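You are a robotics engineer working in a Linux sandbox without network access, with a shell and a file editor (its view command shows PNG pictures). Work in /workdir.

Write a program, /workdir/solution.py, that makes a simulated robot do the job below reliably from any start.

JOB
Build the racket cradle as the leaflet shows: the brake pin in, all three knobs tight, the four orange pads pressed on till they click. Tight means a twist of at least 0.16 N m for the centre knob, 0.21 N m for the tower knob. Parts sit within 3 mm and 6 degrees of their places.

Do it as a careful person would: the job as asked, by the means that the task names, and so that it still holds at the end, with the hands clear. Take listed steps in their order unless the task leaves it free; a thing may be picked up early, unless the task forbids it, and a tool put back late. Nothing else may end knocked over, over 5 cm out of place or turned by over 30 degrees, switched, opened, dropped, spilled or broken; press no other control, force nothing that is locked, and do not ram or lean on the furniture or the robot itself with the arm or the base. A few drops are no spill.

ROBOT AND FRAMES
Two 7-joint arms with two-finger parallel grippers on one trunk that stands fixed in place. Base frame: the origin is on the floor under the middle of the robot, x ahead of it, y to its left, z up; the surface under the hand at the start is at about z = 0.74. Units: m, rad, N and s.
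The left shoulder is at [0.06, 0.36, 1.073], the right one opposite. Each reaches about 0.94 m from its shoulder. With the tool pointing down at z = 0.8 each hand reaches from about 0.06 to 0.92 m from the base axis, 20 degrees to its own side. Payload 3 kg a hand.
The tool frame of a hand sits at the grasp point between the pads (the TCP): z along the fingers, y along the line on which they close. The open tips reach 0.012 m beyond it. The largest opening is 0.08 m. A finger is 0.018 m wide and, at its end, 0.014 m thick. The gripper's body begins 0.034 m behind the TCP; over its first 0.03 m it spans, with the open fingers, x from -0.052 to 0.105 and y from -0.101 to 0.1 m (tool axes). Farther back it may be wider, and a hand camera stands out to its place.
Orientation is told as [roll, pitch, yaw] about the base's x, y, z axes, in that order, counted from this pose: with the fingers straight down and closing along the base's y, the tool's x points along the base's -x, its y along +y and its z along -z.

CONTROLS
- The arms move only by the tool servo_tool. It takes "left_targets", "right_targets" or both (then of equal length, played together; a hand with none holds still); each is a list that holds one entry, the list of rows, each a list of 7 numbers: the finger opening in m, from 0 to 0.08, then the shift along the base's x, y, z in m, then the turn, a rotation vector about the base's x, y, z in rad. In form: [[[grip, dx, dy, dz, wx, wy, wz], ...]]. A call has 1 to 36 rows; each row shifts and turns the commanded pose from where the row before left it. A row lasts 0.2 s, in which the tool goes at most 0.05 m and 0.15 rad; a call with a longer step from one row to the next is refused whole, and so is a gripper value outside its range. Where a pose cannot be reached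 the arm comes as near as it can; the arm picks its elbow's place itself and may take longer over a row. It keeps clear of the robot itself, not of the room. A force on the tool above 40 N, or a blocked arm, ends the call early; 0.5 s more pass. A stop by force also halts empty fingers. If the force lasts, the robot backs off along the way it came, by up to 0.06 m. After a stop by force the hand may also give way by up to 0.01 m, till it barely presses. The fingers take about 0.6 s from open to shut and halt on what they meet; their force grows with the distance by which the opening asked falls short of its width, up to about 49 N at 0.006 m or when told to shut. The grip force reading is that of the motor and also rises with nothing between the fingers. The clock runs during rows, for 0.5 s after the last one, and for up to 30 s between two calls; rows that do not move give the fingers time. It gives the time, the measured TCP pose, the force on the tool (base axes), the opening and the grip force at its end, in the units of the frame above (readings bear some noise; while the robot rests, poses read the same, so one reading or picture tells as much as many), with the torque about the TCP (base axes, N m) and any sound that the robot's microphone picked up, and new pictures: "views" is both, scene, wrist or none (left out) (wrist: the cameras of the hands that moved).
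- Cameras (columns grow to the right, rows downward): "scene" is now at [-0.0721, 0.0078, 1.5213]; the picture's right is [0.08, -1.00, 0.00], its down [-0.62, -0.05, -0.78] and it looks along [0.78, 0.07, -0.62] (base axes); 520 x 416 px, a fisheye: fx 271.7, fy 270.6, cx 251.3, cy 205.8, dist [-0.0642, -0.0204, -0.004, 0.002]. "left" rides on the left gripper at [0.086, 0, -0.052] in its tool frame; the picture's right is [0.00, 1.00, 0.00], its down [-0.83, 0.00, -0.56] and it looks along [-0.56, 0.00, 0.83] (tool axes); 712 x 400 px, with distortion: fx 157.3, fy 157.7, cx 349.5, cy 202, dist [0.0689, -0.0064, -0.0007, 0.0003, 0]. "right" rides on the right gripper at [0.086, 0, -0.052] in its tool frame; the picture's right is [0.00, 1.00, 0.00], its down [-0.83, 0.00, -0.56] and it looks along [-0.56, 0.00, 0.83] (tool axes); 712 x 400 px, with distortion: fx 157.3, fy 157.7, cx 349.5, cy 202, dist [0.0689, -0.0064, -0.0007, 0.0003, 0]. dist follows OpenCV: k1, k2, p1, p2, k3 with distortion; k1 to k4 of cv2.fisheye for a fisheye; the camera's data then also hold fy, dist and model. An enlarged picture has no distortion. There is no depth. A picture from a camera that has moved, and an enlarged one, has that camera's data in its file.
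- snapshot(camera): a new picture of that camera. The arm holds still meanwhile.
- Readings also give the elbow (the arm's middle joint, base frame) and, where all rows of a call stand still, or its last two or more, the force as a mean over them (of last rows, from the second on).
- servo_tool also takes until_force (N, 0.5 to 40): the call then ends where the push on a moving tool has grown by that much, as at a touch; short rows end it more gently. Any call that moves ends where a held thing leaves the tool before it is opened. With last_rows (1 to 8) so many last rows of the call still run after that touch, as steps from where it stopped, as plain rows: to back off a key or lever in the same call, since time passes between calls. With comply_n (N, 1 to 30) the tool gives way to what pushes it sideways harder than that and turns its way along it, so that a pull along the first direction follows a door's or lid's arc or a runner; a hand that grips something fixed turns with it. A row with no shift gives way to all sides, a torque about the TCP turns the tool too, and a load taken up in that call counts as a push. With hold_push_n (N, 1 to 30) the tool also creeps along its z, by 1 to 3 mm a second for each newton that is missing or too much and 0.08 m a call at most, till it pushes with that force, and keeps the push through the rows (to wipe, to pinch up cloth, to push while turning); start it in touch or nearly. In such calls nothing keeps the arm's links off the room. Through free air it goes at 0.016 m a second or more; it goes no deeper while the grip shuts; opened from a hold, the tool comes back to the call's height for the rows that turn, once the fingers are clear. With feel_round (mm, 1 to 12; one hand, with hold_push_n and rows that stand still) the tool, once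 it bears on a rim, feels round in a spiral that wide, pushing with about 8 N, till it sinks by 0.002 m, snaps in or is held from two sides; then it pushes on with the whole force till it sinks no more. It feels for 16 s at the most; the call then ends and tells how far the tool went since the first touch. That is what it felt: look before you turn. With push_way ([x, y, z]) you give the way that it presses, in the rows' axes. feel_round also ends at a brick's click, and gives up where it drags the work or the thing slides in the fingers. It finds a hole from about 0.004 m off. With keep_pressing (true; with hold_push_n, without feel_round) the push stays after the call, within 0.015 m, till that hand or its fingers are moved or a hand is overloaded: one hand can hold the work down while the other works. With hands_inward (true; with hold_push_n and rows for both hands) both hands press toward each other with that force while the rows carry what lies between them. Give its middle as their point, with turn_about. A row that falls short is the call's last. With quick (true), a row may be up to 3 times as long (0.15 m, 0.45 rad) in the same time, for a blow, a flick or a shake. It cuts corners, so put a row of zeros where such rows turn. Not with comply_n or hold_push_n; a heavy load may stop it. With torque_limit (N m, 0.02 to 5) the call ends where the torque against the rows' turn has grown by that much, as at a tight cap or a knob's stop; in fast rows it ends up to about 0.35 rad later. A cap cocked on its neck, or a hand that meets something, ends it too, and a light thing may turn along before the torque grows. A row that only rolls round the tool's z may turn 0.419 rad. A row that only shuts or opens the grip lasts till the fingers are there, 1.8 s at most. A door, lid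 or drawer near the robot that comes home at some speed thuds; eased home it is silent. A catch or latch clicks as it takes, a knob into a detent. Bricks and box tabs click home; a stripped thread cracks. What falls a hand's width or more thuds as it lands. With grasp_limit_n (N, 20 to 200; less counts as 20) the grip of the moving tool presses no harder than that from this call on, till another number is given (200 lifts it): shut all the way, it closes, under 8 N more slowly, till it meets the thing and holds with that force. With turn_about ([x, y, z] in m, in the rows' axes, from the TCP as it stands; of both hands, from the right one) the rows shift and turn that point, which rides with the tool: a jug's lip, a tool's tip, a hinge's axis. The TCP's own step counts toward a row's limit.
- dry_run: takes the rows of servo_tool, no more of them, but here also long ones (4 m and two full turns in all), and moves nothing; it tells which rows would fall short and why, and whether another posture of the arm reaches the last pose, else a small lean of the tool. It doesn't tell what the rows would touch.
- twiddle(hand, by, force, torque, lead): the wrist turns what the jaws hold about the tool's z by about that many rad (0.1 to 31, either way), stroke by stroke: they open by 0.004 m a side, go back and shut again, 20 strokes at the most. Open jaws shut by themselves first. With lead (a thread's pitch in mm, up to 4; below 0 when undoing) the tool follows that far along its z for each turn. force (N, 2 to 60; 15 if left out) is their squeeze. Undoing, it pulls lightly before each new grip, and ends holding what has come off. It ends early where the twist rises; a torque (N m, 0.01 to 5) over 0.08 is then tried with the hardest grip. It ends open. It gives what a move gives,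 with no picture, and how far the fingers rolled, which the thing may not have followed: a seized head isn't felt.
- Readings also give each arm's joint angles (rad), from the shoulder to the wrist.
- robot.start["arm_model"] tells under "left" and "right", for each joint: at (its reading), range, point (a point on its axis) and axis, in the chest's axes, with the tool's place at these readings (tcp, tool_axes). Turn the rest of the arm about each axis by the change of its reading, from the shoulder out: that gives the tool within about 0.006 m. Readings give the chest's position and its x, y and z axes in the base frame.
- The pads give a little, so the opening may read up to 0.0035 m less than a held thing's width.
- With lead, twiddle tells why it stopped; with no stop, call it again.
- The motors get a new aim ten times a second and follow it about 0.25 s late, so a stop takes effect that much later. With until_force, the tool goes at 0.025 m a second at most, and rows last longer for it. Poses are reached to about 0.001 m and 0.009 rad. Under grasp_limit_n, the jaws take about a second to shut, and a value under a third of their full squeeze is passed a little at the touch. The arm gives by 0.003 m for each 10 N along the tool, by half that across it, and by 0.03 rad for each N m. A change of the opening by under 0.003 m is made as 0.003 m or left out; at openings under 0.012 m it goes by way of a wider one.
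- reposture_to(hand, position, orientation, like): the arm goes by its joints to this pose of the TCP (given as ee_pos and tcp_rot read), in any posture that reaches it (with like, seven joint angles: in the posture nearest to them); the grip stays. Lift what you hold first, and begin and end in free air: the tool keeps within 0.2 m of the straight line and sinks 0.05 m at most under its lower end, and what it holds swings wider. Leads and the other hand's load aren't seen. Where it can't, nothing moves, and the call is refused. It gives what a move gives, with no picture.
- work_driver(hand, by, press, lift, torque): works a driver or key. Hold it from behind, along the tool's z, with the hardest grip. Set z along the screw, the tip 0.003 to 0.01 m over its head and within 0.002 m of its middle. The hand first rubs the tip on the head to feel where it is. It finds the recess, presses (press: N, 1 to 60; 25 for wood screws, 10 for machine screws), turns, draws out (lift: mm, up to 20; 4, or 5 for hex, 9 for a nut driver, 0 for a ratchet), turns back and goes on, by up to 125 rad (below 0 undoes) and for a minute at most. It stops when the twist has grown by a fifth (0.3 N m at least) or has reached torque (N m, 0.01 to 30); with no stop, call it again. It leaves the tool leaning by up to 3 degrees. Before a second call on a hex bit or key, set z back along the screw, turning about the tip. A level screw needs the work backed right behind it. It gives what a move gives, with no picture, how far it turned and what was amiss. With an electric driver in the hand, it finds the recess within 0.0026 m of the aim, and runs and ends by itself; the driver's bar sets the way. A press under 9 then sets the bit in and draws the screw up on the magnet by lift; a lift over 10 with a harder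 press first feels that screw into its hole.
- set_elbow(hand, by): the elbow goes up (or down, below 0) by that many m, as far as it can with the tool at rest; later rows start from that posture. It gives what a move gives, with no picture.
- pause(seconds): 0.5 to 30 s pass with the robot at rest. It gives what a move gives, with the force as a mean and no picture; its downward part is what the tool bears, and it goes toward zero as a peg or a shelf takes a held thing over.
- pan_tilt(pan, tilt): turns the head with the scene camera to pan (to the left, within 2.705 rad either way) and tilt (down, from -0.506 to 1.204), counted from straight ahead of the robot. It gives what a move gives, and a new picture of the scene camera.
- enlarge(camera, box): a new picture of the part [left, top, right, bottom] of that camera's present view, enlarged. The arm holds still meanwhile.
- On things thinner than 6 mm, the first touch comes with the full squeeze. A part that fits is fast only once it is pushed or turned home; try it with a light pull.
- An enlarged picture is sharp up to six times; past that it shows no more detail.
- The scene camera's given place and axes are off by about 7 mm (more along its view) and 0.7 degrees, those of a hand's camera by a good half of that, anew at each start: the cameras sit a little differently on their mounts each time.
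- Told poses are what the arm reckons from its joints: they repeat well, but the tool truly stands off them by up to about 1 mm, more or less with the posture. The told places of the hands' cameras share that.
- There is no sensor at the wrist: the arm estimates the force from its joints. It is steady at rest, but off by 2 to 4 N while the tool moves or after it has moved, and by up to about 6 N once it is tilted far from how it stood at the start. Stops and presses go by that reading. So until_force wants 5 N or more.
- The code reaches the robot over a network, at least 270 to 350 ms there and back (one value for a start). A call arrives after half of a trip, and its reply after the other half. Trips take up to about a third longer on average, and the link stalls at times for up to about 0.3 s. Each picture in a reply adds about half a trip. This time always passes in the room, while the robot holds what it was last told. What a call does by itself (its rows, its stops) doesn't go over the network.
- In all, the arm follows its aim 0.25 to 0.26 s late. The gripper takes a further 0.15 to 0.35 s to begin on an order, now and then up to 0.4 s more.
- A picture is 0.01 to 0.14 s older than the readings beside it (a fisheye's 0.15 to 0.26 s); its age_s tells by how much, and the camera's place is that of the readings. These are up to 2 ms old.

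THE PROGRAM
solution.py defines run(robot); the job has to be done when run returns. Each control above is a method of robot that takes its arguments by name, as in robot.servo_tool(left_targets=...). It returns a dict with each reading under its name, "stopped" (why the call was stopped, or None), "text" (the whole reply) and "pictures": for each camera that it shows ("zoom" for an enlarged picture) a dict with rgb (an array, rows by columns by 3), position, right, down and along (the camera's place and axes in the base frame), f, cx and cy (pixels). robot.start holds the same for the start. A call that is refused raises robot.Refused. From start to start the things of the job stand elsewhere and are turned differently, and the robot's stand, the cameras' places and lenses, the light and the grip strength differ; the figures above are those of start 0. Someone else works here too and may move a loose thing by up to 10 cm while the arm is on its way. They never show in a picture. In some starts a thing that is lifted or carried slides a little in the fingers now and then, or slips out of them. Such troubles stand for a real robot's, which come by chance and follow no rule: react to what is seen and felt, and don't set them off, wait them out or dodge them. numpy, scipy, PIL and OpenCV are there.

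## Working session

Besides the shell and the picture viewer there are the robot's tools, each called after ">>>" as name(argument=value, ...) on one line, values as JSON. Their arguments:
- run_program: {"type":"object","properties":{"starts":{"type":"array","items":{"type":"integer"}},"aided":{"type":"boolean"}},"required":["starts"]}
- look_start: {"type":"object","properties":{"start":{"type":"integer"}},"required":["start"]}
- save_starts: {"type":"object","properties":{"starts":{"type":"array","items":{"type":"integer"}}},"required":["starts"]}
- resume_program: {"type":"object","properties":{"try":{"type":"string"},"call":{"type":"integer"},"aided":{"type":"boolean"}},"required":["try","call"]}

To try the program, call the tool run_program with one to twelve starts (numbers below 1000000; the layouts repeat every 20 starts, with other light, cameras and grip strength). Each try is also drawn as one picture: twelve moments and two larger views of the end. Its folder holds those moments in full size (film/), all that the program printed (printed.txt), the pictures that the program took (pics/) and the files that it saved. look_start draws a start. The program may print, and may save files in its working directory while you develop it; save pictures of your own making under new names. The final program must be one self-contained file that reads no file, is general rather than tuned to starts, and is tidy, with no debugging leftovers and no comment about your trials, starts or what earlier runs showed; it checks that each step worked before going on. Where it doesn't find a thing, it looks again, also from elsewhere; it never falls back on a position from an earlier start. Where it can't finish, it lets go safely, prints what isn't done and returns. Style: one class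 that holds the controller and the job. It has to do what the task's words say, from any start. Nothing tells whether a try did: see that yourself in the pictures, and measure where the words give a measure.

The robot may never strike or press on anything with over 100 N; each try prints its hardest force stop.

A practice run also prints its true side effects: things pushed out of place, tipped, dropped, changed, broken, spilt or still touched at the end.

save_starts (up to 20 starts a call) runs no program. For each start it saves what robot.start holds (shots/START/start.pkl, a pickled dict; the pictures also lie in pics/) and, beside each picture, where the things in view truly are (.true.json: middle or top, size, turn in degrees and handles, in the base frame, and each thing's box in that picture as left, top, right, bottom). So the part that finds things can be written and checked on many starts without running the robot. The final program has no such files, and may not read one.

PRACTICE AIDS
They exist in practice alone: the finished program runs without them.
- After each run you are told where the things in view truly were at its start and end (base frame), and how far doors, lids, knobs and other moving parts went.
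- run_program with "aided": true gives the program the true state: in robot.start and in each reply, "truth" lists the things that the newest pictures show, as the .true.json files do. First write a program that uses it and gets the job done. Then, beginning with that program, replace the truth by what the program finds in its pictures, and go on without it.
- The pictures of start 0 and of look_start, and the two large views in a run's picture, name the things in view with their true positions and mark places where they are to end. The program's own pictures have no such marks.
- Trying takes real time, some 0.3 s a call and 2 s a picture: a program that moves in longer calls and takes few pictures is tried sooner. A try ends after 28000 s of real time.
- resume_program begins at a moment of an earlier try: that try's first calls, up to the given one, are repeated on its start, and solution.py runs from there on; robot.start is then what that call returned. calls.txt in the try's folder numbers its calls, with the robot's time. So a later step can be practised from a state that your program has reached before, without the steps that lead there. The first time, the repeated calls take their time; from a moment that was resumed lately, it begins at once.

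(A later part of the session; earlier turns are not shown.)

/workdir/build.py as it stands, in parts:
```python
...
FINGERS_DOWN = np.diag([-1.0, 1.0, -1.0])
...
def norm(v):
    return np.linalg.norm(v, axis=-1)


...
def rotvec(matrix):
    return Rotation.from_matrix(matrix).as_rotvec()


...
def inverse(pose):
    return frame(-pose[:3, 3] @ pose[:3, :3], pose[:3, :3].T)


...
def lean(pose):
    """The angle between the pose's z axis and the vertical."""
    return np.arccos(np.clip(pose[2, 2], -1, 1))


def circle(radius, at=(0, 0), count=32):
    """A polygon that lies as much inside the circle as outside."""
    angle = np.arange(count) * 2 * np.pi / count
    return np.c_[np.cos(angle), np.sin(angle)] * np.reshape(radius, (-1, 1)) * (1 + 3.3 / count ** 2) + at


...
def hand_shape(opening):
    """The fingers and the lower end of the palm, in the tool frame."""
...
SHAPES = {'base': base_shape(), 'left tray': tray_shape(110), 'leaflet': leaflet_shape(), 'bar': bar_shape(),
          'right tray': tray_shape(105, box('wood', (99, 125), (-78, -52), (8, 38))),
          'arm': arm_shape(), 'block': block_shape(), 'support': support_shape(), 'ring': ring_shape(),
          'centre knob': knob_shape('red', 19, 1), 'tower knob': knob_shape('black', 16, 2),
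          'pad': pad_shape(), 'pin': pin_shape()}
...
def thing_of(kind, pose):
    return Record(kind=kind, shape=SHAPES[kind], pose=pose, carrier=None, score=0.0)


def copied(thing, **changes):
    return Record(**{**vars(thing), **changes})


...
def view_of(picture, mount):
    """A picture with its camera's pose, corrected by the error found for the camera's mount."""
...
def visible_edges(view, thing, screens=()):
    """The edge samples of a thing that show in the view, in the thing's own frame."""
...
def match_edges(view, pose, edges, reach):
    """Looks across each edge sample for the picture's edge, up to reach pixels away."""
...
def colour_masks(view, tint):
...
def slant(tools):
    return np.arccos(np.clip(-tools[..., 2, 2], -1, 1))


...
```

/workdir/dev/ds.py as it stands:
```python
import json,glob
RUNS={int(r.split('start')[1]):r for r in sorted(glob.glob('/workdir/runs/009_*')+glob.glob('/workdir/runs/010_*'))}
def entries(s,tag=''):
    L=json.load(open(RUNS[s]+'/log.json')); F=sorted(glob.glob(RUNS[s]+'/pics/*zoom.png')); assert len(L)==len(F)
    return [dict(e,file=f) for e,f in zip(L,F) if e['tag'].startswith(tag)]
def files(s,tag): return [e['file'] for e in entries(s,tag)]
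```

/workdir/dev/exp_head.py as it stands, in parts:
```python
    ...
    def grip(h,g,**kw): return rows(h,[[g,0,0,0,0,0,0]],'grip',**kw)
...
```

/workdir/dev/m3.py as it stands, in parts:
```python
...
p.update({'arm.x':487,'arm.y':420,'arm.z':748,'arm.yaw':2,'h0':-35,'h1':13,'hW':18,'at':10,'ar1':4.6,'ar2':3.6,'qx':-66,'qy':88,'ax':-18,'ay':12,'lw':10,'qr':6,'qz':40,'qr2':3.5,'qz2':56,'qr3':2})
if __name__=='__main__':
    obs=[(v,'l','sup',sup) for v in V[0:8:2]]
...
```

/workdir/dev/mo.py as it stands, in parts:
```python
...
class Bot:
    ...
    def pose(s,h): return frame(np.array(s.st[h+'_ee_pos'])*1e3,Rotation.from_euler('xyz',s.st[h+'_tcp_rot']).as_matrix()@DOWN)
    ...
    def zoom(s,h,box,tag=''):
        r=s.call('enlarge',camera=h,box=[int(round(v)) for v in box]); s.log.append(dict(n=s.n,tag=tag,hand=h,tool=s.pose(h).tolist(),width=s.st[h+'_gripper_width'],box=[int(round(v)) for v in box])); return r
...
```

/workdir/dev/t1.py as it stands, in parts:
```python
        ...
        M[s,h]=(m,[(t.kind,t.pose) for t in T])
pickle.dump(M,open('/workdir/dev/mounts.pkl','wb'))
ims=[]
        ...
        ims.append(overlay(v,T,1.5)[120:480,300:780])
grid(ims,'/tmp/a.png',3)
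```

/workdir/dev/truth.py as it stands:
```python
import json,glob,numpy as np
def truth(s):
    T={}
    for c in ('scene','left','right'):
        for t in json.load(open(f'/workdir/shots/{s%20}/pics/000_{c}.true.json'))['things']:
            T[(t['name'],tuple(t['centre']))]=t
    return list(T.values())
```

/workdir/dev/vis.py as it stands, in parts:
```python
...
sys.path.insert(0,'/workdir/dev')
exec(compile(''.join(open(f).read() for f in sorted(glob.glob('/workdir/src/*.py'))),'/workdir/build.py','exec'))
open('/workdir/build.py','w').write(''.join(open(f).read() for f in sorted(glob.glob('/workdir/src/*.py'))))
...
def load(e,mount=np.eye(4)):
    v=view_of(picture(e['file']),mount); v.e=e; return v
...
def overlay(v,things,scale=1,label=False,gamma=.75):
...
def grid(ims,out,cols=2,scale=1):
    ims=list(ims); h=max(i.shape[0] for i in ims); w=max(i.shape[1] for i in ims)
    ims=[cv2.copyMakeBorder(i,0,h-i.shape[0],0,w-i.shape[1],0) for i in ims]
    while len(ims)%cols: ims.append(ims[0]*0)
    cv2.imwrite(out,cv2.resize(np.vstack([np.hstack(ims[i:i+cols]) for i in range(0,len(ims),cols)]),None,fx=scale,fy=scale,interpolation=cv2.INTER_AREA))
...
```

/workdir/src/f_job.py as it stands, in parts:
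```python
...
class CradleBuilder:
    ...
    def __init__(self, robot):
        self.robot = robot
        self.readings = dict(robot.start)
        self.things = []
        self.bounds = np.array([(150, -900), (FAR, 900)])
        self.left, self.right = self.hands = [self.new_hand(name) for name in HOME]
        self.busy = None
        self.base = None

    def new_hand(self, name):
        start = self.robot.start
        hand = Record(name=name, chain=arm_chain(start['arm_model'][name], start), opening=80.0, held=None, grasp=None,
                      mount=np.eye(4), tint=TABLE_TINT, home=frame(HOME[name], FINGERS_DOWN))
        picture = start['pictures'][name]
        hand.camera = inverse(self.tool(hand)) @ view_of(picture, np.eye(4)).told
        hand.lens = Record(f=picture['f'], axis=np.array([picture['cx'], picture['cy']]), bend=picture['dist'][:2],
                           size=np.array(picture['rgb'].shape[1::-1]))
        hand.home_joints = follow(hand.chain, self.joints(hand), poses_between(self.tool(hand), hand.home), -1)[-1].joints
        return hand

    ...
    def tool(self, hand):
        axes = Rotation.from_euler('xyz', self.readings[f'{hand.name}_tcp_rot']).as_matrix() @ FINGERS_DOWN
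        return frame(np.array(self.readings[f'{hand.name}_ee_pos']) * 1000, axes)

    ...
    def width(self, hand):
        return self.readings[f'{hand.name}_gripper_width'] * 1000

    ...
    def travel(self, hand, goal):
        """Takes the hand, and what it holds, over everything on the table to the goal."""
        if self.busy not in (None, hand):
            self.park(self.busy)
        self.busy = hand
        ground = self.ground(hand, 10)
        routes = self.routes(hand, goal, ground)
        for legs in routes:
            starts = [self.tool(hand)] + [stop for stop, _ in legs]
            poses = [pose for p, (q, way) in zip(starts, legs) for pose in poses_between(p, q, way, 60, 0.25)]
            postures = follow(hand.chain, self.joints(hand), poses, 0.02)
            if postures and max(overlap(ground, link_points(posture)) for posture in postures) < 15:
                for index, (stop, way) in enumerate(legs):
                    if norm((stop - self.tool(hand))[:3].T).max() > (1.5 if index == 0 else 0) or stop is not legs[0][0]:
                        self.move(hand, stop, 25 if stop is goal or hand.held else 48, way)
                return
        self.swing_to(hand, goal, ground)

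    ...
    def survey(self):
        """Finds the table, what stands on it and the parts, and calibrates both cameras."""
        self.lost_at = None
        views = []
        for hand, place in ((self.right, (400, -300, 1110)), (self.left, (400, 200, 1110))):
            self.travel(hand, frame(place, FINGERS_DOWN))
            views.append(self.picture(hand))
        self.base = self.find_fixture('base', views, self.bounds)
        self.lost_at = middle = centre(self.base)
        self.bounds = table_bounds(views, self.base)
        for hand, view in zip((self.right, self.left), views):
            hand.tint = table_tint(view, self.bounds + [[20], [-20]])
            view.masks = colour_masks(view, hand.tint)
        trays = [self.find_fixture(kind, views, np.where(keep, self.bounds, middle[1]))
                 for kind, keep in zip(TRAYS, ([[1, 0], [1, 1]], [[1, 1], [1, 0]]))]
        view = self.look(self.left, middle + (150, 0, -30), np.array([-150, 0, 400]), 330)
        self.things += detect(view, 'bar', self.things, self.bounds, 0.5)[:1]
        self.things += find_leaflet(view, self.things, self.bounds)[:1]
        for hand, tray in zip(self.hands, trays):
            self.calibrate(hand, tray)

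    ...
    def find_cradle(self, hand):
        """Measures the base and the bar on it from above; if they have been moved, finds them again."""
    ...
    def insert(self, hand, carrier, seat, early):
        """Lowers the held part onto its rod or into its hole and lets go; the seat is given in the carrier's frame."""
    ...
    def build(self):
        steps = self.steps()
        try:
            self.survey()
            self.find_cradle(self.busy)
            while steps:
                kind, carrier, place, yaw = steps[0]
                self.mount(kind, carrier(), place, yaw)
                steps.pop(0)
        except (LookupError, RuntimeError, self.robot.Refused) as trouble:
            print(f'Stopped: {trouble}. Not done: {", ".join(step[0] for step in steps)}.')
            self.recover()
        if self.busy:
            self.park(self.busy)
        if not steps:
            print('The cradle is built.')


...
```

```bash
cd /workdir && cat > dev/appendix.py <<'EOF'


# ---- development appendix (not part of the final program)
import functools, os, pickle, time, traceback
RESUME = None
STOP_AFTER = None
LOG = open('log.txt', 'w')
DEPTH = [0]


def say(*a):
    print('  ' * DEPTH[0] + ' '.join(str(x) for x in a), file=LOG, flush=True)


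def ps(T):
    R = T[:3, :3]
    return '(%.1f %.1f %.1f | yaw %.1f lean %.1f)' % (*T[:3, 3], np.degrees(np.arctan2(R[1, 0], R[0, 0])), np.degrees(lean(T)))


def ts(T):
    R = T[:3, :3]
    return '(%.1f %.1f %.1f | yaw %.1f slant %.1f)' % (*T[:3, 3], np.degrees(np.arctan2(-R[0, 1], R[1, 1])), np.degrees(slant(T)))


def short(x):
    if isinstance(x, Record):
        if hasattr(x, 'chain'): return x.name
        if hasattr(x, 'kind'): return '%s%s s%.2f' % (x.kind, ps(x.pose), getattr(x, 'score', 0))
        if hasattr(x, 'grip'): return 'plan[%s c%.2f take%s w%d o%d early%.1f seat%s]' % (x.hand.name, x.cost, ts(x.grip.tool), x.grip.width, x.grip.opening, x.early, ps(x.seat))
        return 'rec'
    if isinstance(x, np.ndarray):
        return (ts(x) if x[2, 2] < -0.3 else ps(x)) if x.shape == (4, 4) else str(np.round(x, 1).tolist()) if x.size < 7 else 'arr%s' % (x.shape,)
    if isinstance(x, (float, np.floating)): return '%.2f' % x
    if isinstance(x, (list, tuple)): return '[' + ', '.join(short(y) for y in x[:5]) + ']'
    if callable(x): return 'fn'
    return str(x)


def draw(v, things, scale=1):
    im = np.ascontiguousarray((255 * (v.rgb / 255) ** .75).astype(np.uint8)[:, :, ::-1])
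    for t in things:
        E = visible_edges(v, t, things)
        if not len(E): continue
        m = match_edges(v, t.pose, E, 2)
        for u, w, d in zip(m.pixels, m.weight, m.miss):
            cv2.circle(im, tuple(int(x) for x in u * 16), 14, (255, 255, 0) if w > .2 and abs(d) < 1.2 else (255, 0, 255), -1, cv2.LINE_AA, 4)
    return im


class Dev(CradleBuilder):
    count = 0
    pending = None
    shots = []

    def flush(self):
        if self.pending:
            v, tag = self.pending
            held = [copied(h.held, pose=v.screens[0].pose @ h.grasp) for h in self.hands if h.held and h.name == v.hand]
            rec = dict(n=v.n, tag=tag, hand=v.hand, mount=inverse(v.told) @ v.pose, tool=v.screens[0].pose, width=v.width, tint=v.tint, call=v.call, truth=v.truth,
                       things=[(t.kind, t.pose.copy(), t.score, bool(t.carrier)) for t in self.things], held=[(t.kind, t.pose) for t in held], bounds=self.bounds)
            self.shots.append(rec)
            pickle.dump(self.shots, open('shots.pkl', 'wb'))
            self.pending = None

    def call(self, control, **a):
        self.flush()
        Dev.count += 1
        try:
            r = super().call(control, **a)
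        except Exception as e:
            say('#%d' % Dev.count, control, 'REFUSED', e)
            raise
        self.last = r
        if control != 'enlarge':
            n = a.get('hand') or ('left' if 'left_targets' in a else 'right')
            h = self.left if n == 'left' else self.right
            rows = a.get(n + '_targets', [[]])[0]
            opts = {k: v for k, v in a.items() if not k.endswith('targets') and k not in ('hand', 'like')}
            extra = [l for l in r['text'].split('\n') if l.strip() and l.split(':')[0] not in r and not l.startswith('truth')]
            say('#%d t%.0f' % (Dev.count, r['clock']), control[:7], n[0], len(rows), opts or '', ts(self.tool(h)), 'w%.1f' % self.width(h),
                'F%s' % np.round(r[n + '_force']).astype(int).tolist(), 'Tz%.2f' % r[n + '_torque'][2], r['stopped'] or '', ' | '.join(extra)[:400])
        return r

    def picture(self, hand, *a, **k):
        v = super().picture(hand, *a, **k)
        v.n, v.hand, v.width, v.tint, v.call, v.truth = len(self.shots), hand.name, self.width(hand), hand.tint, Dev.count, self.last.get('truth')
        tag = '/'.join(f.name for f in traceback.extract_stack() if f.name not in ('wrapped', 'picture', 'run', 'build', 'look', 'mount') and 'solution' in f.filename)
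        self.pending = v, tag
        say('#%d picture %d' % (Dev.count, v.n), tag)
        return v

    def mount(self, kind, *a, **k):
        self.flush()
        n = sum(bool(t.carrier) for t in self.things)
        state = {k: v for k, v in vars(self).items() if k not in ('robot', 'last', 'pending')}
        state['readings'] = {k: v for k, v in self.readings.items() if k not in ('pictures', 'truth')}
        pickle.dump(state, open('state_%04d.pkl' % Dev.count, 'wb'))
        say('=== STEP', n, kind, 'resume at call', Dev.count, 'cpu %.0f' % time.process_time())
        if STOP_AFTER is not None and n >= STOP_AFTER:
            raise LookupError('dev stop')
        return super().mount(kind, *a, **k)

    def survey(self):
        if RESUME:
            vars(self).update(pickle.load(open(RESUME, 'rb')))
            self.readings.update(self.robot.start)
            Dev.count = int(RESUME[-8:-4])
            for t in self.things: t.shape = SHAPES[t.kind]
            return
        super().survey()
        for h in self.hands: say('mount', h.name, np.round(h.mount[:3, 3], 2), np.round(rotvec(h.mount[:3, :3]) * 1000, 1), h.tint)
        say('bounds', self.bounds.round().tolist())
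        for t in self.things: say('  found', short(t))


def traced(name):
    f = getattr(Dev, name)

    @functools.wraps(f)
    def wrapped(self, *a, **k):
        say('>', name, *[short(x) for x in a])
        DEPTH[0] += 1
        t = time.process_time()
        try:
            r = f(self, *a, **k)
        except Exception as e:
            say('!', type(e).__name__, e)
            raise
        finally:
            DEPTH[0] -= 1
        after = [short(x) for x in a if isinstance(x, Record) and hasattr(x, 'kind')] if name in AFTER else []
        if name == 'measure_grasp': after = [ps(self.tool(a[0]) @ a[0].grasp), 'in tool', np.round(a[0].grasp[:3, 3], 2), np.round(np.degrees(rotvec(a[0].grasp[:3, :3] @ FINGERS_DOWN)), 1)]
        if r is not None or after or time.process_time() - t > 1:
            say('<', name, '' if r is None else short(r), *after, 'cpu %.1f' % (time.process_time() - t) if time.process_time() - t > 1 else '')
        return r
    setattr(Dev, name, wrapped)


AFTER = ('inspect', 'track', 'height_over', 'take')
QUIET = set('call tool joints width play move feel_down lift jaws ground posture_for outline_points routes picture hand_near of loose without effort new_hand carry_along steps build travel look flush survey free_spots'.split())
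for _name in [n for n in dir(CradleBuilder) if not n.startswith('_') and n not in QUIET and callable(getattr(CradleBuilder, n)) and not isinstance(vars(CradleBuilder).get(n), staticmethod)]:
    traced(_name)


def run(robot):
    dev = Dev(robot)
    try:
        dev.build()
    except Exception:
        say(traceback.format_exc())
        print(traceback.format_exc()[-700:])
    dev.flush()
    for t in dev.things: say('  end', short(t))
    import resource
    print('calls', Dev.count, 'clock %.0f' % dev.readings['clock'], 'cpu %.0f' % time.process_time(), 'MB', resource.getrusage(0).ru_maxrss // 1000)
EOF
cat > dev/mk.py <<'EOF'
"""mk.py [final] [resume=path] [stop=n] : builds solution.py from src"""
import sys,glob,subprocess
code=''.join(open(f).read() for f in sorted(glob.glob('/workdir/src/*.py')))
open('/workdir/build.py','w').write(code)
a=dict(x.split('=') if '=' in x else (x,1) for x in sys.argv[1:])
if 'final' not in a:
    app=open('/workdir/dev/appendix.py').read()
    if 'resume' in a: app=app.replace('RESUME = None','RESUME = %r'%('/workdir/runs/'+a['resume']))
    if 'stop' in a: app=app.replace('STOP_AFTER = None','STOP_AFTER = '+a['stop'])
    code+=app
    if 'extra' in a: code+=open('/workdir/dev/'+a['extra']).read()
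compile(code,'solution.py','exec')
open('/workdir/solution.py','w').write(code)
print('built',len(code.split('\n')),'lines',a)
EOF
cat > dev/show.py <<'EOF'
"""show.py run n1 n2 ... [raw] : overlays of the program's belief after each of these pictures -> /tmp/a.png"""
import sys,pickle
exec(open('/workdir/dev/vis.py').read())
def shot(run,n):
    d=glob.glob('/workdir/runs/'+run)[0]; S=pickle.load(open(d+'/shots.pkl','rb')); F=sorted(glob.glob(d+'/pics/*zoom.png'),key=lambda f:int(f.split('/')[-1].split('_')[0]))
    F=F[len(F)-len(S):] if len(F)>len(S) else F
    e=S[n]; v=view_of(picture(F[n]),e['mount']); v.e=e; v.masks=colour_masks(v,e['tint'])
    v.screens=[Record(kind='hand',shape=hand_shape(e['width']),pose=e['tool'])]
    v.things=[]
    for k,p,s,c in e['things']:
        t=thing_of(k,p); t.score=s; t.carrier=c or None; v.things.append(t)
    v.held=[thing_of(k,p) for k,p in e['held']]
    return v
if __name__=='__main__':
    run=sys.argv[1]; ims=[]; ns=[a for a in sys.argv[2:] if a[0].isdigit()]
    ns=[i for a in ns for i in (range(int(a.split('-')[0]),int(a.split('-')[1])+1) if '-' in a else [int(a)])]
    for n in ns:
        v=shot(run,n); im=overlay(v,[] if 'raw' in sys.argv else v.things+v.held,scale=2 if len(ns)==1 else 1,label='label' in sys.argv)
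        for c,w in (((0,0,0),3),((255,255,255),1)): cv2.putText(im,'%d %s'%(n,v.e['tag']),(4,14),0,.5,c,w)
        ims.append(im)
    grid(ims,'/tmp/a.png',cols=1 if len(ns)==1 else 2 if len(ns)<7 else 3,scale=1 if len(ns)<7 else .7)
EOF
python - <<'EOF'
import re
p='/workdir/src/f_job.py'; s=open(p).read()
s=s.replace("""        self.busy = None
        self.base = None
""","""        self.busy = None
        self.base = None
        self.lost_at = None
""",1)
s=s.replace("opening=80.0, held=None, grasp=None,\n                      mount","opening=80.0, held=None, grasp=None,\n                      held_width=0.0, room=80.0, mount")
s=s.replace("""        self.lost_at = None
        views = []""","""        views = []""")
s=s.replace("""                    if norm((stop - self.tool(hand))[:3].T).max() > (1.5 if index == 0 else 0) or stop is not legs[0][0]:
""","""                    if index or norm((stop - self.tool(hand))[:3, 3]) > 1.5:
""")
s=s.replace("""        steps = self.steps()
        try:
            self.survey()
            self.find_cradle(self.busy)
""","""        steps = self.steps()
        try:
            self.survey()
            steps = steps[sum(bool(thing.carrier) for thing in self.things):]
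            self.find_cradle(self.busy)
""")
open(p,'w').write(s)
EOF
python dev/mk.py stop=4 && cd /tmp && python - <<'EOF'
import pickle,sys
sys.path.insert(0,'/workdir')
import solution
class R:
    start=pickle.load(open('/workdir/shots/0/start.pkl','rb'))
d=solution.Dev(R())
print(d.left.camera.round(3), d.left.home_joints)
EOF
```

```text
built 1851 lines {'stop': '4'}
[[-1.0000e-03 -8.2600e-01 -5.6400e-01  8.5699e+01]
 [ 1.0000e+00 -0.0000e+00 -1.0000e-03 -6.8600e-01]
 [ 1.0000e-03 -5.6400e-01  8.2600e-01 -5.1700e+01]
 [ 0.0000e+00  0.0000e+00  0.0000e+00  1.0000e+00]] [-0.09549584 -0.92879204 -0.12393685  2.70933229 -0.10159739  1.35837211
 -0.14851539]
```

>>> run_program(starts=[0,1], aided=true)

```text
start 0: the program ran to its end; ended at 187 s after 113 calls; force stops 0; side effects: rc bar is still touched; picture: runs/011_start0/film.png
truly, at the start (base frame, m): cradle base middle [0.436, 0.152, 0.78], turned 160.0 degrees; thrust ring middle [0.53, -0.251, 0.752], turned -79.0 degrees; turntable bar middle [0.664, 0.099, 0.79], turned -96.0 degrees; brake pin middle [0.364, -0.248, 0.757], turned -17.0 degrees; tower block middle [0.382, -0.336, 0.773], turned 118.0 degrees; shoulder arm middle [0.57, 0.423, 0.776], turned 2.0 degrees; head support middle [0.353, 0.478, 0.775], turned 69.0 degrees; tower block middle [0.468, -0.322, 0.773], turned 57.0 degrees; shoulder arm middle [0.455, 0.419, 0.776], turned 2.0 degrees; head support middle [0.36, 0.365, 0.775], turned -88.0 degrees; centre knob middle [0.602, -0.19, 0.757], turned 90.0 degrees; tower knob middle [0.455, -0.205, 0.757], turned 90.0 degrees; shoulder pad middle [0.482, -0.12, 0.752], turned -9.0 degrees; shoulder pad middle [0.531, -0.182, 0.761], turned -109.0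 degrees; tower knob middle [0.357, -0.187, 0.757], turned 65.0 degrees; shoulder pad middle [0.538, -0.33, 0.761], turned 127.0 degrees
truly, at the end (base frame, m): cradle base middle [0.436, 0.152, 0.78], turned 160.0 degrees; thrust ring middle [0.436, 0.153, 0.784], turned -73.0 degrees; turntable bar middle [0.305, 0.43, 1.157], turned 0.0 degrees; brake pin middle [0.361, -0.247, 0.757], turned -17.0 degrees; tower block middle [0.382, -0.336, 0.773], turned 118.0 degrees; shoulder arm middle [0.57, 0.423, 0.776], turned 2.0 degrees; head support middle [0.353, 0.478, 0.775], turned 69.0 degrees; tower block middle [0.468, -0.322, 0.773], turned 57.0 degrees; shoulder arm middle [0.455, 0.419, 0.776], turned 2.0 degrees; head support middle [0.36, 0.365, 0.775], turned -88.0 degrees; centre knob middle [0.602, -0.19, 0.757], turned 90.0 degrees; tower knob middle [0.455, -0.205, 0.757], turned 90.0 degrees; shoulder pad middle [0.482, -0.12, 0.752], turned -9.0 degrees; shoulder pad middle [0.531, -0.182, 0.761], turned -109.0 degrees; tower knob middle [0.357, -0.187, 0.757], turned 65.0 degrees; shoulder pad middle [0.538, -0.33, 0.761], turned 127.0 degrees
Stopped: the base is not to be seen. Not done: bar, pin, centre knob, block, block, arm, arm, support, support, tower knob, tower knob, pad, pad, pad, pad.
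the left arm finds no way
calls 113 clock 187 cpu 17 MB 180

start 1: the program ran to its end; ended at 145 s after 99 calls; force stops 0; side effects: none; picture: runs/011_start1/film.png
truly, at the start (base frame, m): cradle base middle [0.577, 0.127, 0.78], turned 130.0 degrees; thrust ring middle [0.752, -0.205, 0.752], turned 90.0 degrees; turntable bar middle [0.775, 0.134, 0.79], turned -103.0 degrees; brake pin middle [0.537, -0.184, 0.757], turned -10.0 degrees; tower block middle [0.68, -0.149, 0.773], turned -90.0 degrees; shoulder arm middle [0.754, 0.459, 0.776], turned -1.0 degrees; head support middle [0.543, 0.518, 0.775], turned -91.0 degrees; tower block middle [0.596, -0.308, 0.773], turned -159.0 degrees; shoulder arm middle [0.639, 0.462, 0.776], turned -1.0 degrees; head support middle [0.541, 0.413, 0.775], turned -91.0 degrees; centre knob middle [0.691, -0.286, 0.757], turned 3.0 degrees; tower knob middle [0.521, -0.248, 0.757], turned -101.0 degrees; shoulder pad middle [0.528, -0.111, 0.761], turned -97.0 degrees; shoulder pad middle [0.622, -0.201, 0.761], turned -138.0 degrees; tower knob middle [0.759, -0.309, 0.757], turned 178.0 degrees; shoulder pad middle [0.529, -0.302, 0.761], turned 27.0 degrees
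truly, at the end (base frame, m): cradle base middle [0.577, 0.127, 0.78], turned 130.0 degrees; thrust ring middle [0.752, -0.205, 0.752], turned 90.0 degrees; turntable bar middle [0.775, 0.134, 0.79], turned -103.0 degrees; brake pin middle [0.537, -0.184, 0.757], turned -10.0 degrees; tower block middle [0.68, -0.149, 0.773], turned -90.0 degrees; shoulder arm middle [0.754, 0.459, 0.776], turned -1.0 degrees; head support middle [0.543, 0.518, 0.775], turned -91.0 degrees; tower block middle [0.596, -0.308, 0.773], turned -159.0 degrees; shoulder arm middle [0.639, 0.462, 0.776], turned -1.0 degrees; head support middle [0.541, 0.413, 0.775], turned -91.0 degrees; centre knob middle [0.691, -0.286, 0.757], turned 3.0 degrees; tower knob middle [0.521, -0.248, 0.757], turned -101.0 degrees; shoulder pad middle [0.528, -0.111, 0.761], turned -97.0 degrees; shoulder pad middle [0.622, -0.201, 0.761], turned -138.0 degrees; tower knob middle [0.759, -0.309, 0.757], turned 178.0 degrees; shoulder pad middle [0.529, -0.302, 0.761], turned 27.0 degrees
ring: the ring is not where it was; trying again
ring: no way is found to take the ring; trying again
ring: no way is found to take the ring; trying again
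ring: no way is found to take the ring; trying again
ring: no way is found to take the ring; trying again
ring: no way is found to take the ring; trying again
ring: no way is found to take the ring; trying again
ring: no way is found to take the ring; trying again
Stopped: the ring could not be put on. Not done: ring, bar, pin, centre knob, block, block, arm, arm, support, support, tower knob, tower knob, pad, pad, pad, pad.
calls 99 clock 145 cpu 17 MB 180
```

```bash
cd /workdir && cut -c1-230 runs/011_start0/log.txt | head -230
```

```text
#1 t1 servo_t r 3  (654.3 -162.8 1110.0 | yaw 0.1 slant 0.1) w80.1 F[0, -1, -2] Tz0.03  
#2 t4 servo_t r 7  (400.8 -300.0 1109.8 | yaw 0.1 slant 0.1) w80.1 F[0, 1, -1] Tz0.08  
#3 t6 servo_t r 1  (399.6 -299.5 1110.3 | yaw 0.1 slant 0.0) w80.1 F[0, 0, 0] Tz0.05  
#4 picture 0 survey/survey
> park right
  #5 t8 servo_t r 1  (399.7 -299.4 1120.1 | yaw 0.1 slant 0.0) w80.1 F[-1, -1, -2] Tz0.00  
  #6 t10 servo_t r 5  (329.6 -520.0 1119.5 | yaw -0.3 slant 0.4) w80.1 F[0, -1, 0] Tz0.01  
  #7 t10 servo_t r 1  (330.7 -519.8 1120.7 | yaw 0.2 slant 0.2) w80.1 F[0, -2, -1] Tz0.12  
#8 t12 servo_t l 2  (495.8 350.3 1110.4 | yaw -0.0 slant 0.0) w80.1 F[0, 1, 0] Tz0.04  
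#9 t13 servo_t l 4  (400.0 200.3 1109.6 | yaw 0.0 slant 0.3) w80.1 F[1, 1, 1] Tz0.03  
#10 t14 servo_t l 1  (399.9 200.0 1109.9 | yaw -0.0 slant 0.0) w80.1 F[1, 1, 1] Tz-0.02  
#11 picture 1 survey/survey
> find_fixture base [rec, rec] [[150.0, -900.0], [1100.0, 900.0]]
< find_fixture base(436.4 151.1 740.1 | yaw 160.4 lean 0.0) s0.77 cpu 1.1
> find_fixture left tray [rec, rec] [[287.4, 151.1], [1100.0, 746.1]]
< find_fixture left tray(474.7 418.2 740.6 | yaw 1.6 lean 0.2) s0.61 
> find_fixture right tray [rec, rec] [[287.4, -603.9], [1100.0, 151.1]]
< find_fixture right tray(487.1 -255.4 740.2 | yaw -0.7 lean 0.1) s0.71 
#12 t18 servo_t l 3  (522.5 150.8 1110.0 | yaw -0.1 slant 0.4) w80.1 F[0, 2, 0] Tz0.03  
#13 t18 servo_t l 1  (521.8 152.4 1098.0 | yaw -0.0 slant 0.3) w80.1 F[1, 1, 2] Tz-0.04  
#14 picture 2 survey/survey
> calibrate left left tray(474.7 418.2 740.6 | yaw 1.6 lean 0.2) s0.61
  #15 t22 servo_t l 6  (489.6 419.2 1097.6 | yaw 0.2 slant 0.4) w80.1 F[1, 0, 0] Tz-0.09  
  #16 t23 servo_t l 1  (491.3 418.5 1085.4 | yaw -0.2 slant 0.2) w80.1 F[0, 0, 1] Tz-0.07  
  #17 picture 3 survey/survey/calibrate
  > notice rec [arm, support]
  < notice  cpu 2.9
  #18 t28 servo_t l 1  (475.9 419.3 1084.8 | yaw 0.3 slant 0.2) w80.1 F[1, 0, 1] Tz0.03  
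  #19 t30 servo_t l 8  (474.4 419.7 900.6 | yaw -0.2 slant 0.2) w80.1 F[0, 0, 2] Tz0.04  
  #20 picture 4 survey/survey/calibrate
  #21 t33 servo_t l 6  (475.8 419.5 900.4 | yaw -46.0 slant 0.2) w80.1 F[1, 0, 0] Tz0.07  
  #22 t34 servo_t l 1  (475.8 419.5 900.5 | yaw -45.9 slant 0.4) w80.1 F[2, 0, 1] Tz0.02  
  #23 picture 5 survey/survey/calibrate
  #24 t38 servo_t l 8  (475.4 420.0 900.2 | yaw -108.9 slant 0.2) w80.1 F[1, 0, 1] Tz0.01  
  #25 t39 servo_t l 1  (475.3 419.8 900.1 | yaw -108.6 slant 0.3) w80.1 F[1, 0, 1] Tz0.02  
  #26 picture 6 survey/survey/calibrate
  #27 t45 servo_t l 25  (475.3 419.5 899.8 | yaw 97.5 slant 0.3) w80.1 F[0, 0, 0] Tz0.09  
  #28 t46 servo_t l 1  (475.2 419.5 899.8 | yaw 97.3 slant 0.3) w80.1 F[0, 0, 0] Tz0.03  
  #29 picture 7 survey/survey/calibrate
  > notice rec [arm, support]
< calibrate  cpu 5.3
> calibrate right right tray(487.1 -255.4 740.2 | yaw -0.7 lean 0.1) s0.71
  > park left
    #30 t50 servo_t l 5  (474.9 419.1 1120.8 | yaw 97.3 slant 0.2) w80.1 F[1, 1, 0] Tz0.10  
    #31 t53 servo_t l 12  (330.5 430.8 1118.6 | yaw -0.1 slant 0.5) w80.1 F[1, 0, 0] Tz-0.06  
    #32 t54 servo_t l 1  (329.6 429.8 1120.1 | yaw 0.1 slant 0.3) w80.1 F[1, 1, 0] Tz-0.01  
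  #33 t56 servo_t r 7  (503.5 -254.6 1120.9 | yaw 0.1 slant 0.3) w80.1 F[-1, -3, 0] Tz0.11  
  #34 t57 servo_t r 1  (503.7 -256.7 1096.4 | yaw 0.1 slant 0.1) w80.1 F[1, -2, -1] Tz0.20  
  #35 picture 8 survey/survey/calibrate
  > notice rec [block, centre knob, pad, tower knob, ring]
  < notice  cpu 2.0
  #36 t61 servo_t r 1  (486.6 -253.6 1096.4 | yaw 0.1 slant 0.2) w80.1 F[-1, 0, 0] Tz0.19  
  #37 t63 servo_t r 8  (486.4 -254.9 900.0 | yaw 0.1 slant 0.0) w80.1 F[-1, -2, 1] Tz0.10  
  #38 picture 9 survey/survey/calibrate
  #39 t66 servo_t r 6  (487.1 -254.5 900.2 | yaw 46.0 slant 0.2) w80.1 F[1, -2, 0] Tz0.11  
  #40 t67 servo_t r 1  (487.2 -254.3 900.2 | yaw 45.3 slant 0.2) w80.1 F[0, -1, 0] Tz0.07  
  #41 picture 10 survey/survey/calibrate
  #42 t70 servo_t r 8  (486.9 -254.3 900.1 | yaw 109.2 slant 0.3) w80.1 F[-1, 0, 0] Tz0.12  
  #43 t71 servo_t r 1  (486.9 -254.2 900.3 | yaw 108.5 slant 0.2) w80.1 F[0, -2, -2] Tz0.15  
  #44 picture 11 survey/survey/calibrate
  #45 t78 servo_t r 25  (487.1 -254.5 899.8 | yaw -97.5 slant 0.3) w80.1 F[-1, -1, -1] Tz0.04  
  #46 t78 servo_t r 1  (487.1 -254.5 899.7 | yaw -97.3 slant 0.4) w80.1 F[-1, 0, 0] Tz0.15  
  #47 picture 12 survey/survey/calibrate
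  > notice rec [block, centre knob, pad, tower knob, ring]
< calibrate  cpu 4.3
mount left [-1.35  0.79  1.24] [-0.8 -1.4  6.4] [0.14260864 0.3193035 ]
mount right [-1.5   4.    3.31] [ 5.1 -7.8 15.4] [0.1568644  0.30083275]
bounds [[287.0, -604.0], [1100.0, 746.0]]
  found base(436.4 151.1 740.1 | yaw 160.4 lean 0.0) s0.77
  found left tray(476.5 418.9 742.1 | yaw 1.5 lean 0.4) s0.82
  found right tray(488.6 -256.0 740.2 | yaw -1.6 lean 0.4) s0.63
  found bar(663.5 98.9 742.6 | yaw 83.9 lean 0.6) s0.80
  found leaflet(765.5 120.0 740.0 | yaw 8.6 lean 0.0) s0.96
  found arm(487.9 419.1 749.4 | yaw 1.5 lean 0.2) s0.87
  found arm(602.9 422.1 749.6 | yaw 1.5 lean 0.1) s0.74
  found support(362.5 497.0 750.1 | yaw 68.2 lean 0.3) s0.86
  found support(361.4 343.8 749.5 | yaw -88.2 lean 0.2) s0.76
  found block(376.2 -333.5 748.3 | yaw 116.3 lean 0.3) s0.84
  found block(462.9 -322.3 748.3 | yaw 55.2 lean 0.2) s0.82
  found centre knob(600.6 -193.5 748.2 | yaw 41.8 lean 0.1) s0.81
  found pad(472.7 -259.6 748.3 | yaw -125.8 lean 0.0) s0.82
  found pad(532.7 -332.4 748.3 | yaw 20.2 lean 0.1) s0.80
  found pad(529.3 -183.6 748.4 | yaw 119.2 lean 0.1) s0.80
  found tower knob(451.8 -204.5 748.3 | yaw 41.7 lean 2.3) s0.76
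  found ring(526.9 -252.8 748.5 | yaw 4.2 lean 0.1) s0.87
  found pin(365.7 -217.2 757.4 | yaw -17.9 lean 90.0) s0.42
  found tower knob(354.7 -183.5 748.1 | yaw 17.9 lean 0.0) s0.82
  found pad(484.7 -107.2 751.9 | yaw -10.2 lean 90.0) s0.58
> find_cradle right
  #48 t82 servo_t r 2  (487.1 -254.6 987.5 | yaw -97.2 slant 0.4) w80.1 F[0, -2, -1] Tz0.14  
  #49 t84 servo_t r 10  (480.2 128.8 987.7 | yaw -14.8 slant 0.1) w80.1 F[0, -1, 0] Tz0.13  
  #50 t85 servo_t r 1  (479.0 128.8 987.4 | yaw -15.0 slant 0.4) w80.1 F[-1, -1, 0] Tz0.06  
  #51 picture 13 find_cradle
  > track rec base(436.4 151.1 740.1 | yaw 160.4 lean 0.0) s0.77 6
  < track True base(433.1 153.3 740.1 | yaw 158.8 lean 0.3) s0.77 
> mount ring base(433.1 153.3 740.1 | yaw 158.8 lean 0.3) s0.77 [0, 0, 40] 0
  === STEP 0 ring resume at call 51 cpu 13
  > fetch ring base(433.1 153.3 740.1 | yaw 158.8 lean 0.3) s0.77 (0.0 0.0 40.0 | yaw 0.0 lean 0.0)
    > search ring
    > plan ring(526.9 -252.8 748.5 | yaw 4.2 lean 0.1) s0.87 arr(48, 4, 4) 3
    < plan plan[right c0.46 take(526.9 -252.8 761.7 | yaw 19.2 slant 0.1) w46 o60 early0.0 seat(433.3 153.4 780.1 | yaw 8.8 lean 0.3)] 
    > inspect right ring(526.9 -252.8 748.5 | yaw 4.2 lean 0.1) s0.87
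      #52 t89 servo_t r 9  (613.4 -251.5 987.6 | yaw -30.1 slant 0.2) w80.1 F[-1, -1, 0] Tz0.06  
      #53 t92 servo_t r 6  (613.2 -254.3 850.6 | yaw -30.1 slant 0.1) w80.1 F[-1, 0, 0] Tz0.10  
      #54 picture 14 fetch/inspect
      > notice rec [ring]
      #55 t95 servo_t r 4  (601.9 -296.3 850.9 | yaw -0.1 slant 0.1) w80.1 F[-2, 0, 0] Tz0.05  
      #56 t96 servo_t r 1  (601.8 -296.4 851.0 | yaw -0.1 slant 0.1) w80.1 F[-2, 0, 1] Tz0.08  
      #57 picture 15 fetch/inspect
    < inspect  ring(527.6 -247.8 748.0 | yaw 2.1 lean 0.1) s0.55 
    > plan ring(527.6 -247.8 748.0 | yaw 2.1 lean 0.1) s0.55 arr(48, 4, 4) 3
    < plan plan[right c0.47 take(527.6 -247.8 761.8 | yaw 17.1 slant 0.1) w46 o60 early0.0 seat(433.3 153.4 780.1 | yaw 8.8 lean 0.3)] 
    > take ring(527.6 -247.8 748.0 | yaw 2.1 lean 0.1) s0.55 plan[right c0.47 take(527.6 -247.8 761.8 | yaw 17.1 slant 0.1) w46 o60 early0.0 seat(433.3 153.4 780.1 | yaw 8.8 lean 0.3)]
      #58 t98 servo_t r 3  (527.6 -247.7 850.6 | yaw 17.2 slant 0.2) w59.9 F[1, -2, -1] Tz0.09  
      #59 t99 servo_t r 2  (527.8 -248.0 816.2 | yaw 17.1 slant 0.2) w59.9 F[0, -1, 0] Tz0.19  
      #60 picture 16 fetch/take
      #61 t102 servo_t r 9 {'until_force': 7.0} (526.8 -251.1 772.6 | yaw 17.1 slant 0.1) w59.9 F[-1, -2, 0] Tz0.21  
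      #62 t104 servo_t r 5 {'until_force': 7.0} (527.3 -251.6 761.3 | yaw 17.1 slant 0.2) w59.9 F[-1, -1, 0] Tz0.30  
      #63 t106 servo_t r 1  (527.5 -251.5 761.6 | yaw 17.1 slant 0.1) w44.5 F[-1, -1, 0] Tz0.30  
    < take  ring(527.2 -251.2 748.0 | yaw 2.1 lean 0.1) s0.55 
    #64 t107 servo_t r 2  (526.4 -251.2 776.2 | yaw 17.1 slant 0.2) w44.5 F[0, -1, 0] Tz-0.02  
  < fetch plan[right c0.47 take(527.6 -247.8 761.8 | yaw 17.1 slant 0.1) w46 o60 early0.0 seat(433.3 153.4 780.1 | yaw 8.8 lean 0.3)] cpu 1.1
  > insert right base(433.1 153.3 740.1 | yaw 158.8 lean 0.3) s0.77 (0.0 0.0 40.0 | yaw -150.0 lean 0.0) 0
    > aim_at right base(433.1 153.3 740.1 | yaw 158.8 lean 0.3) s0.77 [433.3, 153.4, 819.1] (433.5 153.5 857.7 | yaw 23.8 slant 0.3)
      #65 t109 servo_t r 4  (526.6 -252.2 872.6 | yaw 17.1 slant 0.2) w44.5 F[-2, -1, 0] Tz0.00  
      #66 t113 servo_t r 18  (480.2 174.3 873.1 | yaw 23.7 slant 0.2) w44.5 F[0, -2, -3] Tz0.08  
      #67 t114 servo_t r 1  (479.3 174.5 872.9 | yaw 23.7 slant 0.4) w44.5 F[-2, -1, -2] Tz0.15  
      #68 picture 17 insert/aim_at
      > track rec base(433.1 153.3 740.1 | yaw 158.8 lean 0.3) s0.77 2
      < track True base(432.2 152.0 740.7 | yaw 158.8 lean 0.3) s0.77 
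    #69 t116 servo_t r 3  (432.6 152.1 872.2 | yaw 24.1 slant 0.7) w44.5 F[-1, -3, -1] Tz0.20  
    #70 t117 servo_t r 1  (432.3 152.5 855.4 | yaw 23.7 slant 0.3) w44.5 F[-2, -2, 0] Tz0.17  
    > measure_grasp right
      #71 picture 18 insert/measure_grasp
    < measure_grasp  (432.1 152.8 843.6 | yaw 9.0 lean 0.5) in tool [1.000e-02 4.200e-01 1.177e+01] [ 0.1  0.  14.8] 
    #72 t119 servo_t r 2  (432.2 151.9 845.5 | yaw 23.6 slant 0.3) w44.5 F[0, -2, 0] Tz0.23  
    #73 t120 servo_t r 4 {'until_force': 7.0} (433.2 151.8 837.3 | yaw 23.7 slant 0.2) w44.5 F[0, 0, 0] Tz0.30  
    #74 t126 servo_t r 22 {'until_force': 7.0} (433.4 152.2 793.5 | yaw 23.7 slant 0.2) w44.5 F[0, -1, 1] Tz0.29  
    > let_go right 29
      #75 t127 servo_t r 1  (433.4 152.2 793.4 | yaw 23.7 slant 0.2) w59.6 F[0, -1, 0] Tz0.29  
      #76 t128 servo_t r 3  (433.5 151.4 822.0 | yaw 23.7 slant 0.2) w59.6 F[0, -1, -1] Tz0.04  
    < let_go ring(433.2 152.6 781.7 | yaw 9.0 lean 0.0) s0.55 
  < insert ring(433.2 152.6 781.7 | yaw 9.0 lean 0.0) s0.55 
  > secure right ring(433.2 152.6 781.7 | yaw 9.0 lean 0.0) s0.55 (0.0 0.0 40.0 | yaw -150.0 lean 0.0)
    > height_over right ring(433.2 152.6 781.7 | yaw 9.0 lean 0.0) s0.55 (432.3 152.2 780.7 | yaw 8.8 lean 0.3)
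      #77 t130 servo_t r 1  (433.4 151.7 862.6 | yaw 23.2 slant 0.2) w59.6 F[0, 1, -1] Tz0.10  
      #78 t131 servo_t r 2  (510.7 102.1 863.1 | yaw 23.8 slant 0.3) w59.6 F[-1, -1, -1] Tz0.13  
      #79 t132 servo_t r 1  (511.7 101.7 863.5 | yaw 23.7 slant 0.3) w59.6 F[0, -1, -1] Tz0.12  
      #80 picture 19 secure/height_over
      > track rec base(432.2 152.0 740.7 | yaw 158.8 lean 0.3) s0.77 2
      < track True base(434.1 153.0 741.0 | yaw 158.7 lean 0.4) s0.77 
    < height_over 0.81 ring(434.3 153.7 781.5 | yaw 7.2 lean 0.3) s0.55 
  < secure True 
< mount ring(434.3 153.7 781.5 | yaw 7.2 lean 0.3) s0.55 cpu 1.5
> mount bar base(434.1 153.0 741.0 | yaw 158.7 lean 0.4) s0.77 [0, 0, 49] 0
  === STEP 1 bar resume at call 80 cpu 15
  > fetch bar base(434.1 153.0 741.0 | yaw 158.7 lean 0.4) s0.77 (0.0 0.0 49.0 | yaw 0.0 lean 0.0)
    > search bar
    > plan bar(663.5 98.9 742.6 | yaw 83.9 lean 0.6) s0.80 arr(2, 4, 4) 1
    < plan plan[left c1.16 take(660.8 74.1 753.6 | yaw -96.1 slant 0.6) w45 o59 early0.0 seat(434.3 153.2 790.0 | yaw 158.7 lean 0.4)] 
    > inspect left bar(663.5 98.9 742.6 | yaw 83.9 lean 0.6) s0.80
      > park right
        #81 t135 servo_t r 6  (511.6 101.6 1120.7 | yaw 23.7 slant 0.3) w59.6 F[-2, -2, -2] Tz0.06  
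        #82 t138 servo_t r 14  (329.3 -519.5 1119.7 | yaw 0.4 slant 0.3) w59.6 F[-1, -1, 0] Tz0.09  
        #83 t139 servo_t r 1  (330.3 -519.8 1119.7 | yaw -0.1 slant 0.3) w59.6 F[-1, 0, 0] Tz0.15  
      > swing_to left (729.5 144.7 1003.2 | yaw -0.0 slant 17.2) arr(800, 950)
        #84 t144 repostu l 0 {'position': [0.729531315765297, 0.14466146161800633, 1.08], 'orientation': [0.0, 0.2999999999999998, 0.0]} (729.8 144.6 1080.0 | yaw -0.2 slant 17.1) w80.1 F[1, 0, 2] Tz-0.03  
        #85 t145 servo_t l 4  (728.6 144.7 1002.9 | yaw 0.4 slant 17.4) w80.1 F[0, 1, 2] Tz-0.10  
      #86 picture 20 fetch/inspect
      > notice rec [bar]
      #87 t148 servo_t l 2  (727.0 72.2 1003.5 | yaw 14.8 slant 16.9) w80.1 F[1, 1, 1] Tz-0.08  
      #88 t149 servo_t l 1  (727.5 71.8 1003.2 | yaw 14.7 slant 17.4) w80.1 F[1, -1, 1] Tz-0.12  
      #89 picture 21 fetch/inspect
    < inspect  bar(665.5 98.1 741.9 | yaw 83.4 lean 0.1) s0.79 cpu 1.3
    > plan bar(665.5 98.1 741.9 | yaw 83.4 lean 0.1) s0.79 arr(2, 4, 4) 1
    < plan plan[left c0.68 take(662.6 73.3 753.3 | yaw -96.6 slant 0.1) w45 o59 early0.0 seat(434.3 153.2 790.0 | yaw 158.7 lean 0.4)] 
    > take bar(665.5 98.1 741.9 | yaw 83.4 lean 0.1) s0.79 plan[left c0.68 take(662.6 73.3 753.3 | yaw -96.6 slant 0.1) w45 o59 early0.0 seat(434.3 153.2 790.0 | yaw 158.7 lean 0.4)]
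      #90 t153 servo_t l 14  (663.4 72.7 1002.9 | yaw -96.4 slant 0.3) w59.1 F[1, 0, 2] Tz-0.02  
      #91 t156 servo_t l 8  (662.4 73.4 808.6 | yaw -96.4 slant 0.2) w59.1 F[0, 2, 2] Tz0.00  
      #92 picture 22 fetch/take
      #93 t159 servo_t l 10 {'until_force': 7.0} (661.9 74.5 763.8 | yaw -96.4 slant 0.2) w59.1 F[1, 2, 2] Tz0.08  
      #94 t161 servo_t l 5 {'until_force': 7.0} (661.9 74.5 753.5 | yaw -96.7 slant 0.1) w59.1 F[1, 1, 2] Tz0.05  
      #95 t163 servo_t l 1  (661.6 74.5 753.4 | yaw -96.6 slant 0.2) w44.8 F[-1, 2, 4] Tz0.09  
    < take  bar(664.6 99.0 741.9 | yaw 83.4 lean 0.1) s0.79 
    #96 t164 servo_t l 2  (661.4 74.5 767.5 | yaw -96.6 slant 0.1) w44.8 F[1, 1, -6] Tz-0.01  
  < fetch plan[left c0.68 take(662.6 73.3 753.3 | yaw -96.6 slant 0.1) w45 o59 early0.0 seat(434.3 153.2 790.0 | yaw 158.7 lean 0.4)] cpu 1.5
  > insert left base(434.1 153.0 741.0 | yaw 158.7 lean 0.4) s0.77 (0.0 0.0 49.0 | yaw 0.0 lean 0.0) 0
    > aim_at left base(434.1 153.0 741.0 | yaw 158.7 lean 0.4) s0.77 [434.3, 153.2, 820.0] (457.4 144.3 856.4 | yaw -21.3 slant 0.4)
      #97 t166 servo_t l 5  (662.0 74.6 871.1 | yaw -96.6 slant 0.2) w44.8 F[1, 1, -6] Tz0.06  
      #98 t169 servo_t l 10  (503.8 125.6 872.5 | yaw -21.9 slant 0.2) w44.8 F[2, 1, -7] Tz0.00  
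      #99 t170 servo_t l 1  (504.3 127.2 870.9 | yaw -20.9 slant 0.8) w44.8 F[1, 1, -6] Tz0.02  
      #100 picture 23 insert/aim_at
      > track rec base(434.1 153.0 741.0 | yaw 158.7 lean 0.4) s0.77 2
      < track False base(434.1 153.0 741.0 | yaw 158.7 lean 0.4) s0.77 
      > find_cradle left
        #101 t172 servo_t l 5  (503.8 126.8 988.2 | yaw -21.0 slant 1.1) w44.8 F[0, 1, -6] Tz0.01  
        #102 t173 servo_t l 2  (477.5 131.5 989.6 | yaw -15.2 slant 0.4) w44.8 F[2, 1, -5] Tz0.01  
        #103 t174 servo_t l 1  (476.8 132.0 989.0 | yaw -14.7 slant 0.3) w44.8 F[2, 0, -5] Tz-0.13  
        #104 picture 24 insert/aim_at/find_cradle
        > track rec base(434.1 153.0 741.0 | yaw 158.7 lean 0.4) s0.77 6
        < track False base(434.1 153.0 741.0 | yaw 158.7 lean 0.4) s0.77 
        #105 t177 servo_t l 6  (477.0 132.5 1118.8 | yaw -14.7 slant 0.3) w44.8 F[1, 1, -6] Tz-0.10  
        #106 t178 servo_t l 2  (447.7 131.3 1118.9 | yaw -14.7 slant 0.1) w44.8 F[2, 1, -6] Tz0.02  
        #107 t179 servo_t l 1  (447.6 132.6 1118.1 | yaw -14.7 slant 0.6) w44.8 F[1, 1, -6] Tz-0.04  
        #108 picture 25 insert/aim_at/find_cradle
        > track rec base(434.1 153.0 741.0 | yaw 158.7 lean 0.4) s0.77 6
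        < track False base(434.1 153.0 741.0 | yaw 158.7 lean 0.4) s0.77 
        #109 t181 servo_t l 4  (447.0 232.1 1119.3 | yaw -14.7 slant 0.3) w44.8 F[0, 0, -5] Tz-0.06  
        #110 t182 servo_t l 1  (447.1 231.9 1118.5 | yaw -14.7 slant 0.1) w44.8 F[0, 0, -5] Tz0.03  
        #111 picture 26 insert/aim_at/find_cradle
        > track rec base(434.1 153.0 741.0 | yaw 158.7 lean 0.4) s0.77 6
        < track False base(434.1 153.0 741.0 | yaw 158.7 lean 0.4) s0.77 
        ! LookupError the base is not to be seen
      ! LookupError the base is not to be seen
    ! LookupError the base is not to be seen
  ! LookupError the base is not to be seen
> recover
  > swing_to left (803.9 -226.3 791.6 | yaw -14.7 slant 0.1) arr(800, 950)
    ! RuntimeError the left arm finds no way
> park left
  #112 t186 servo_t l 10  (329.9 429.8 1119.8 | yaw -0.1 slant 0.4) w44.8 F[1, 0, -7] Tz0.02  
  #113 t187 servo_t l 1  (330.2 430.0 1120.2 | yaw -0.1 slant 0.1) w44.8 F[1, 1, -7] Tz0.07  
  end base(434.1 153.0 741.0 | yaw 158.7 lean 0.4) s0.77
  end left tray(476.5 418.9 742.1 | yaw 1.5 lean 0.4) s0.82
  end right tray(488.6 -256.0 740.2 | yaw -1.6 lean 0.4) s0.63
  end leaflet(765.5 120.0 740.0 | yaw 8.6 lean 0.0) s0.96
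  end arm(487.9 419.1 749.4 | yaw 1.5 lean 0.2) s0.87
  end arm(602.9 422.1 749.6 | yaw 1.5 lean 0.1) s0.74
  end support(362.5 497.0 750.1 | yaw 68.2 lean 0.3) s0.86
  end support(361.4 343.8 749.5 | yaw -88.2 lean 0.2) s0.76
```

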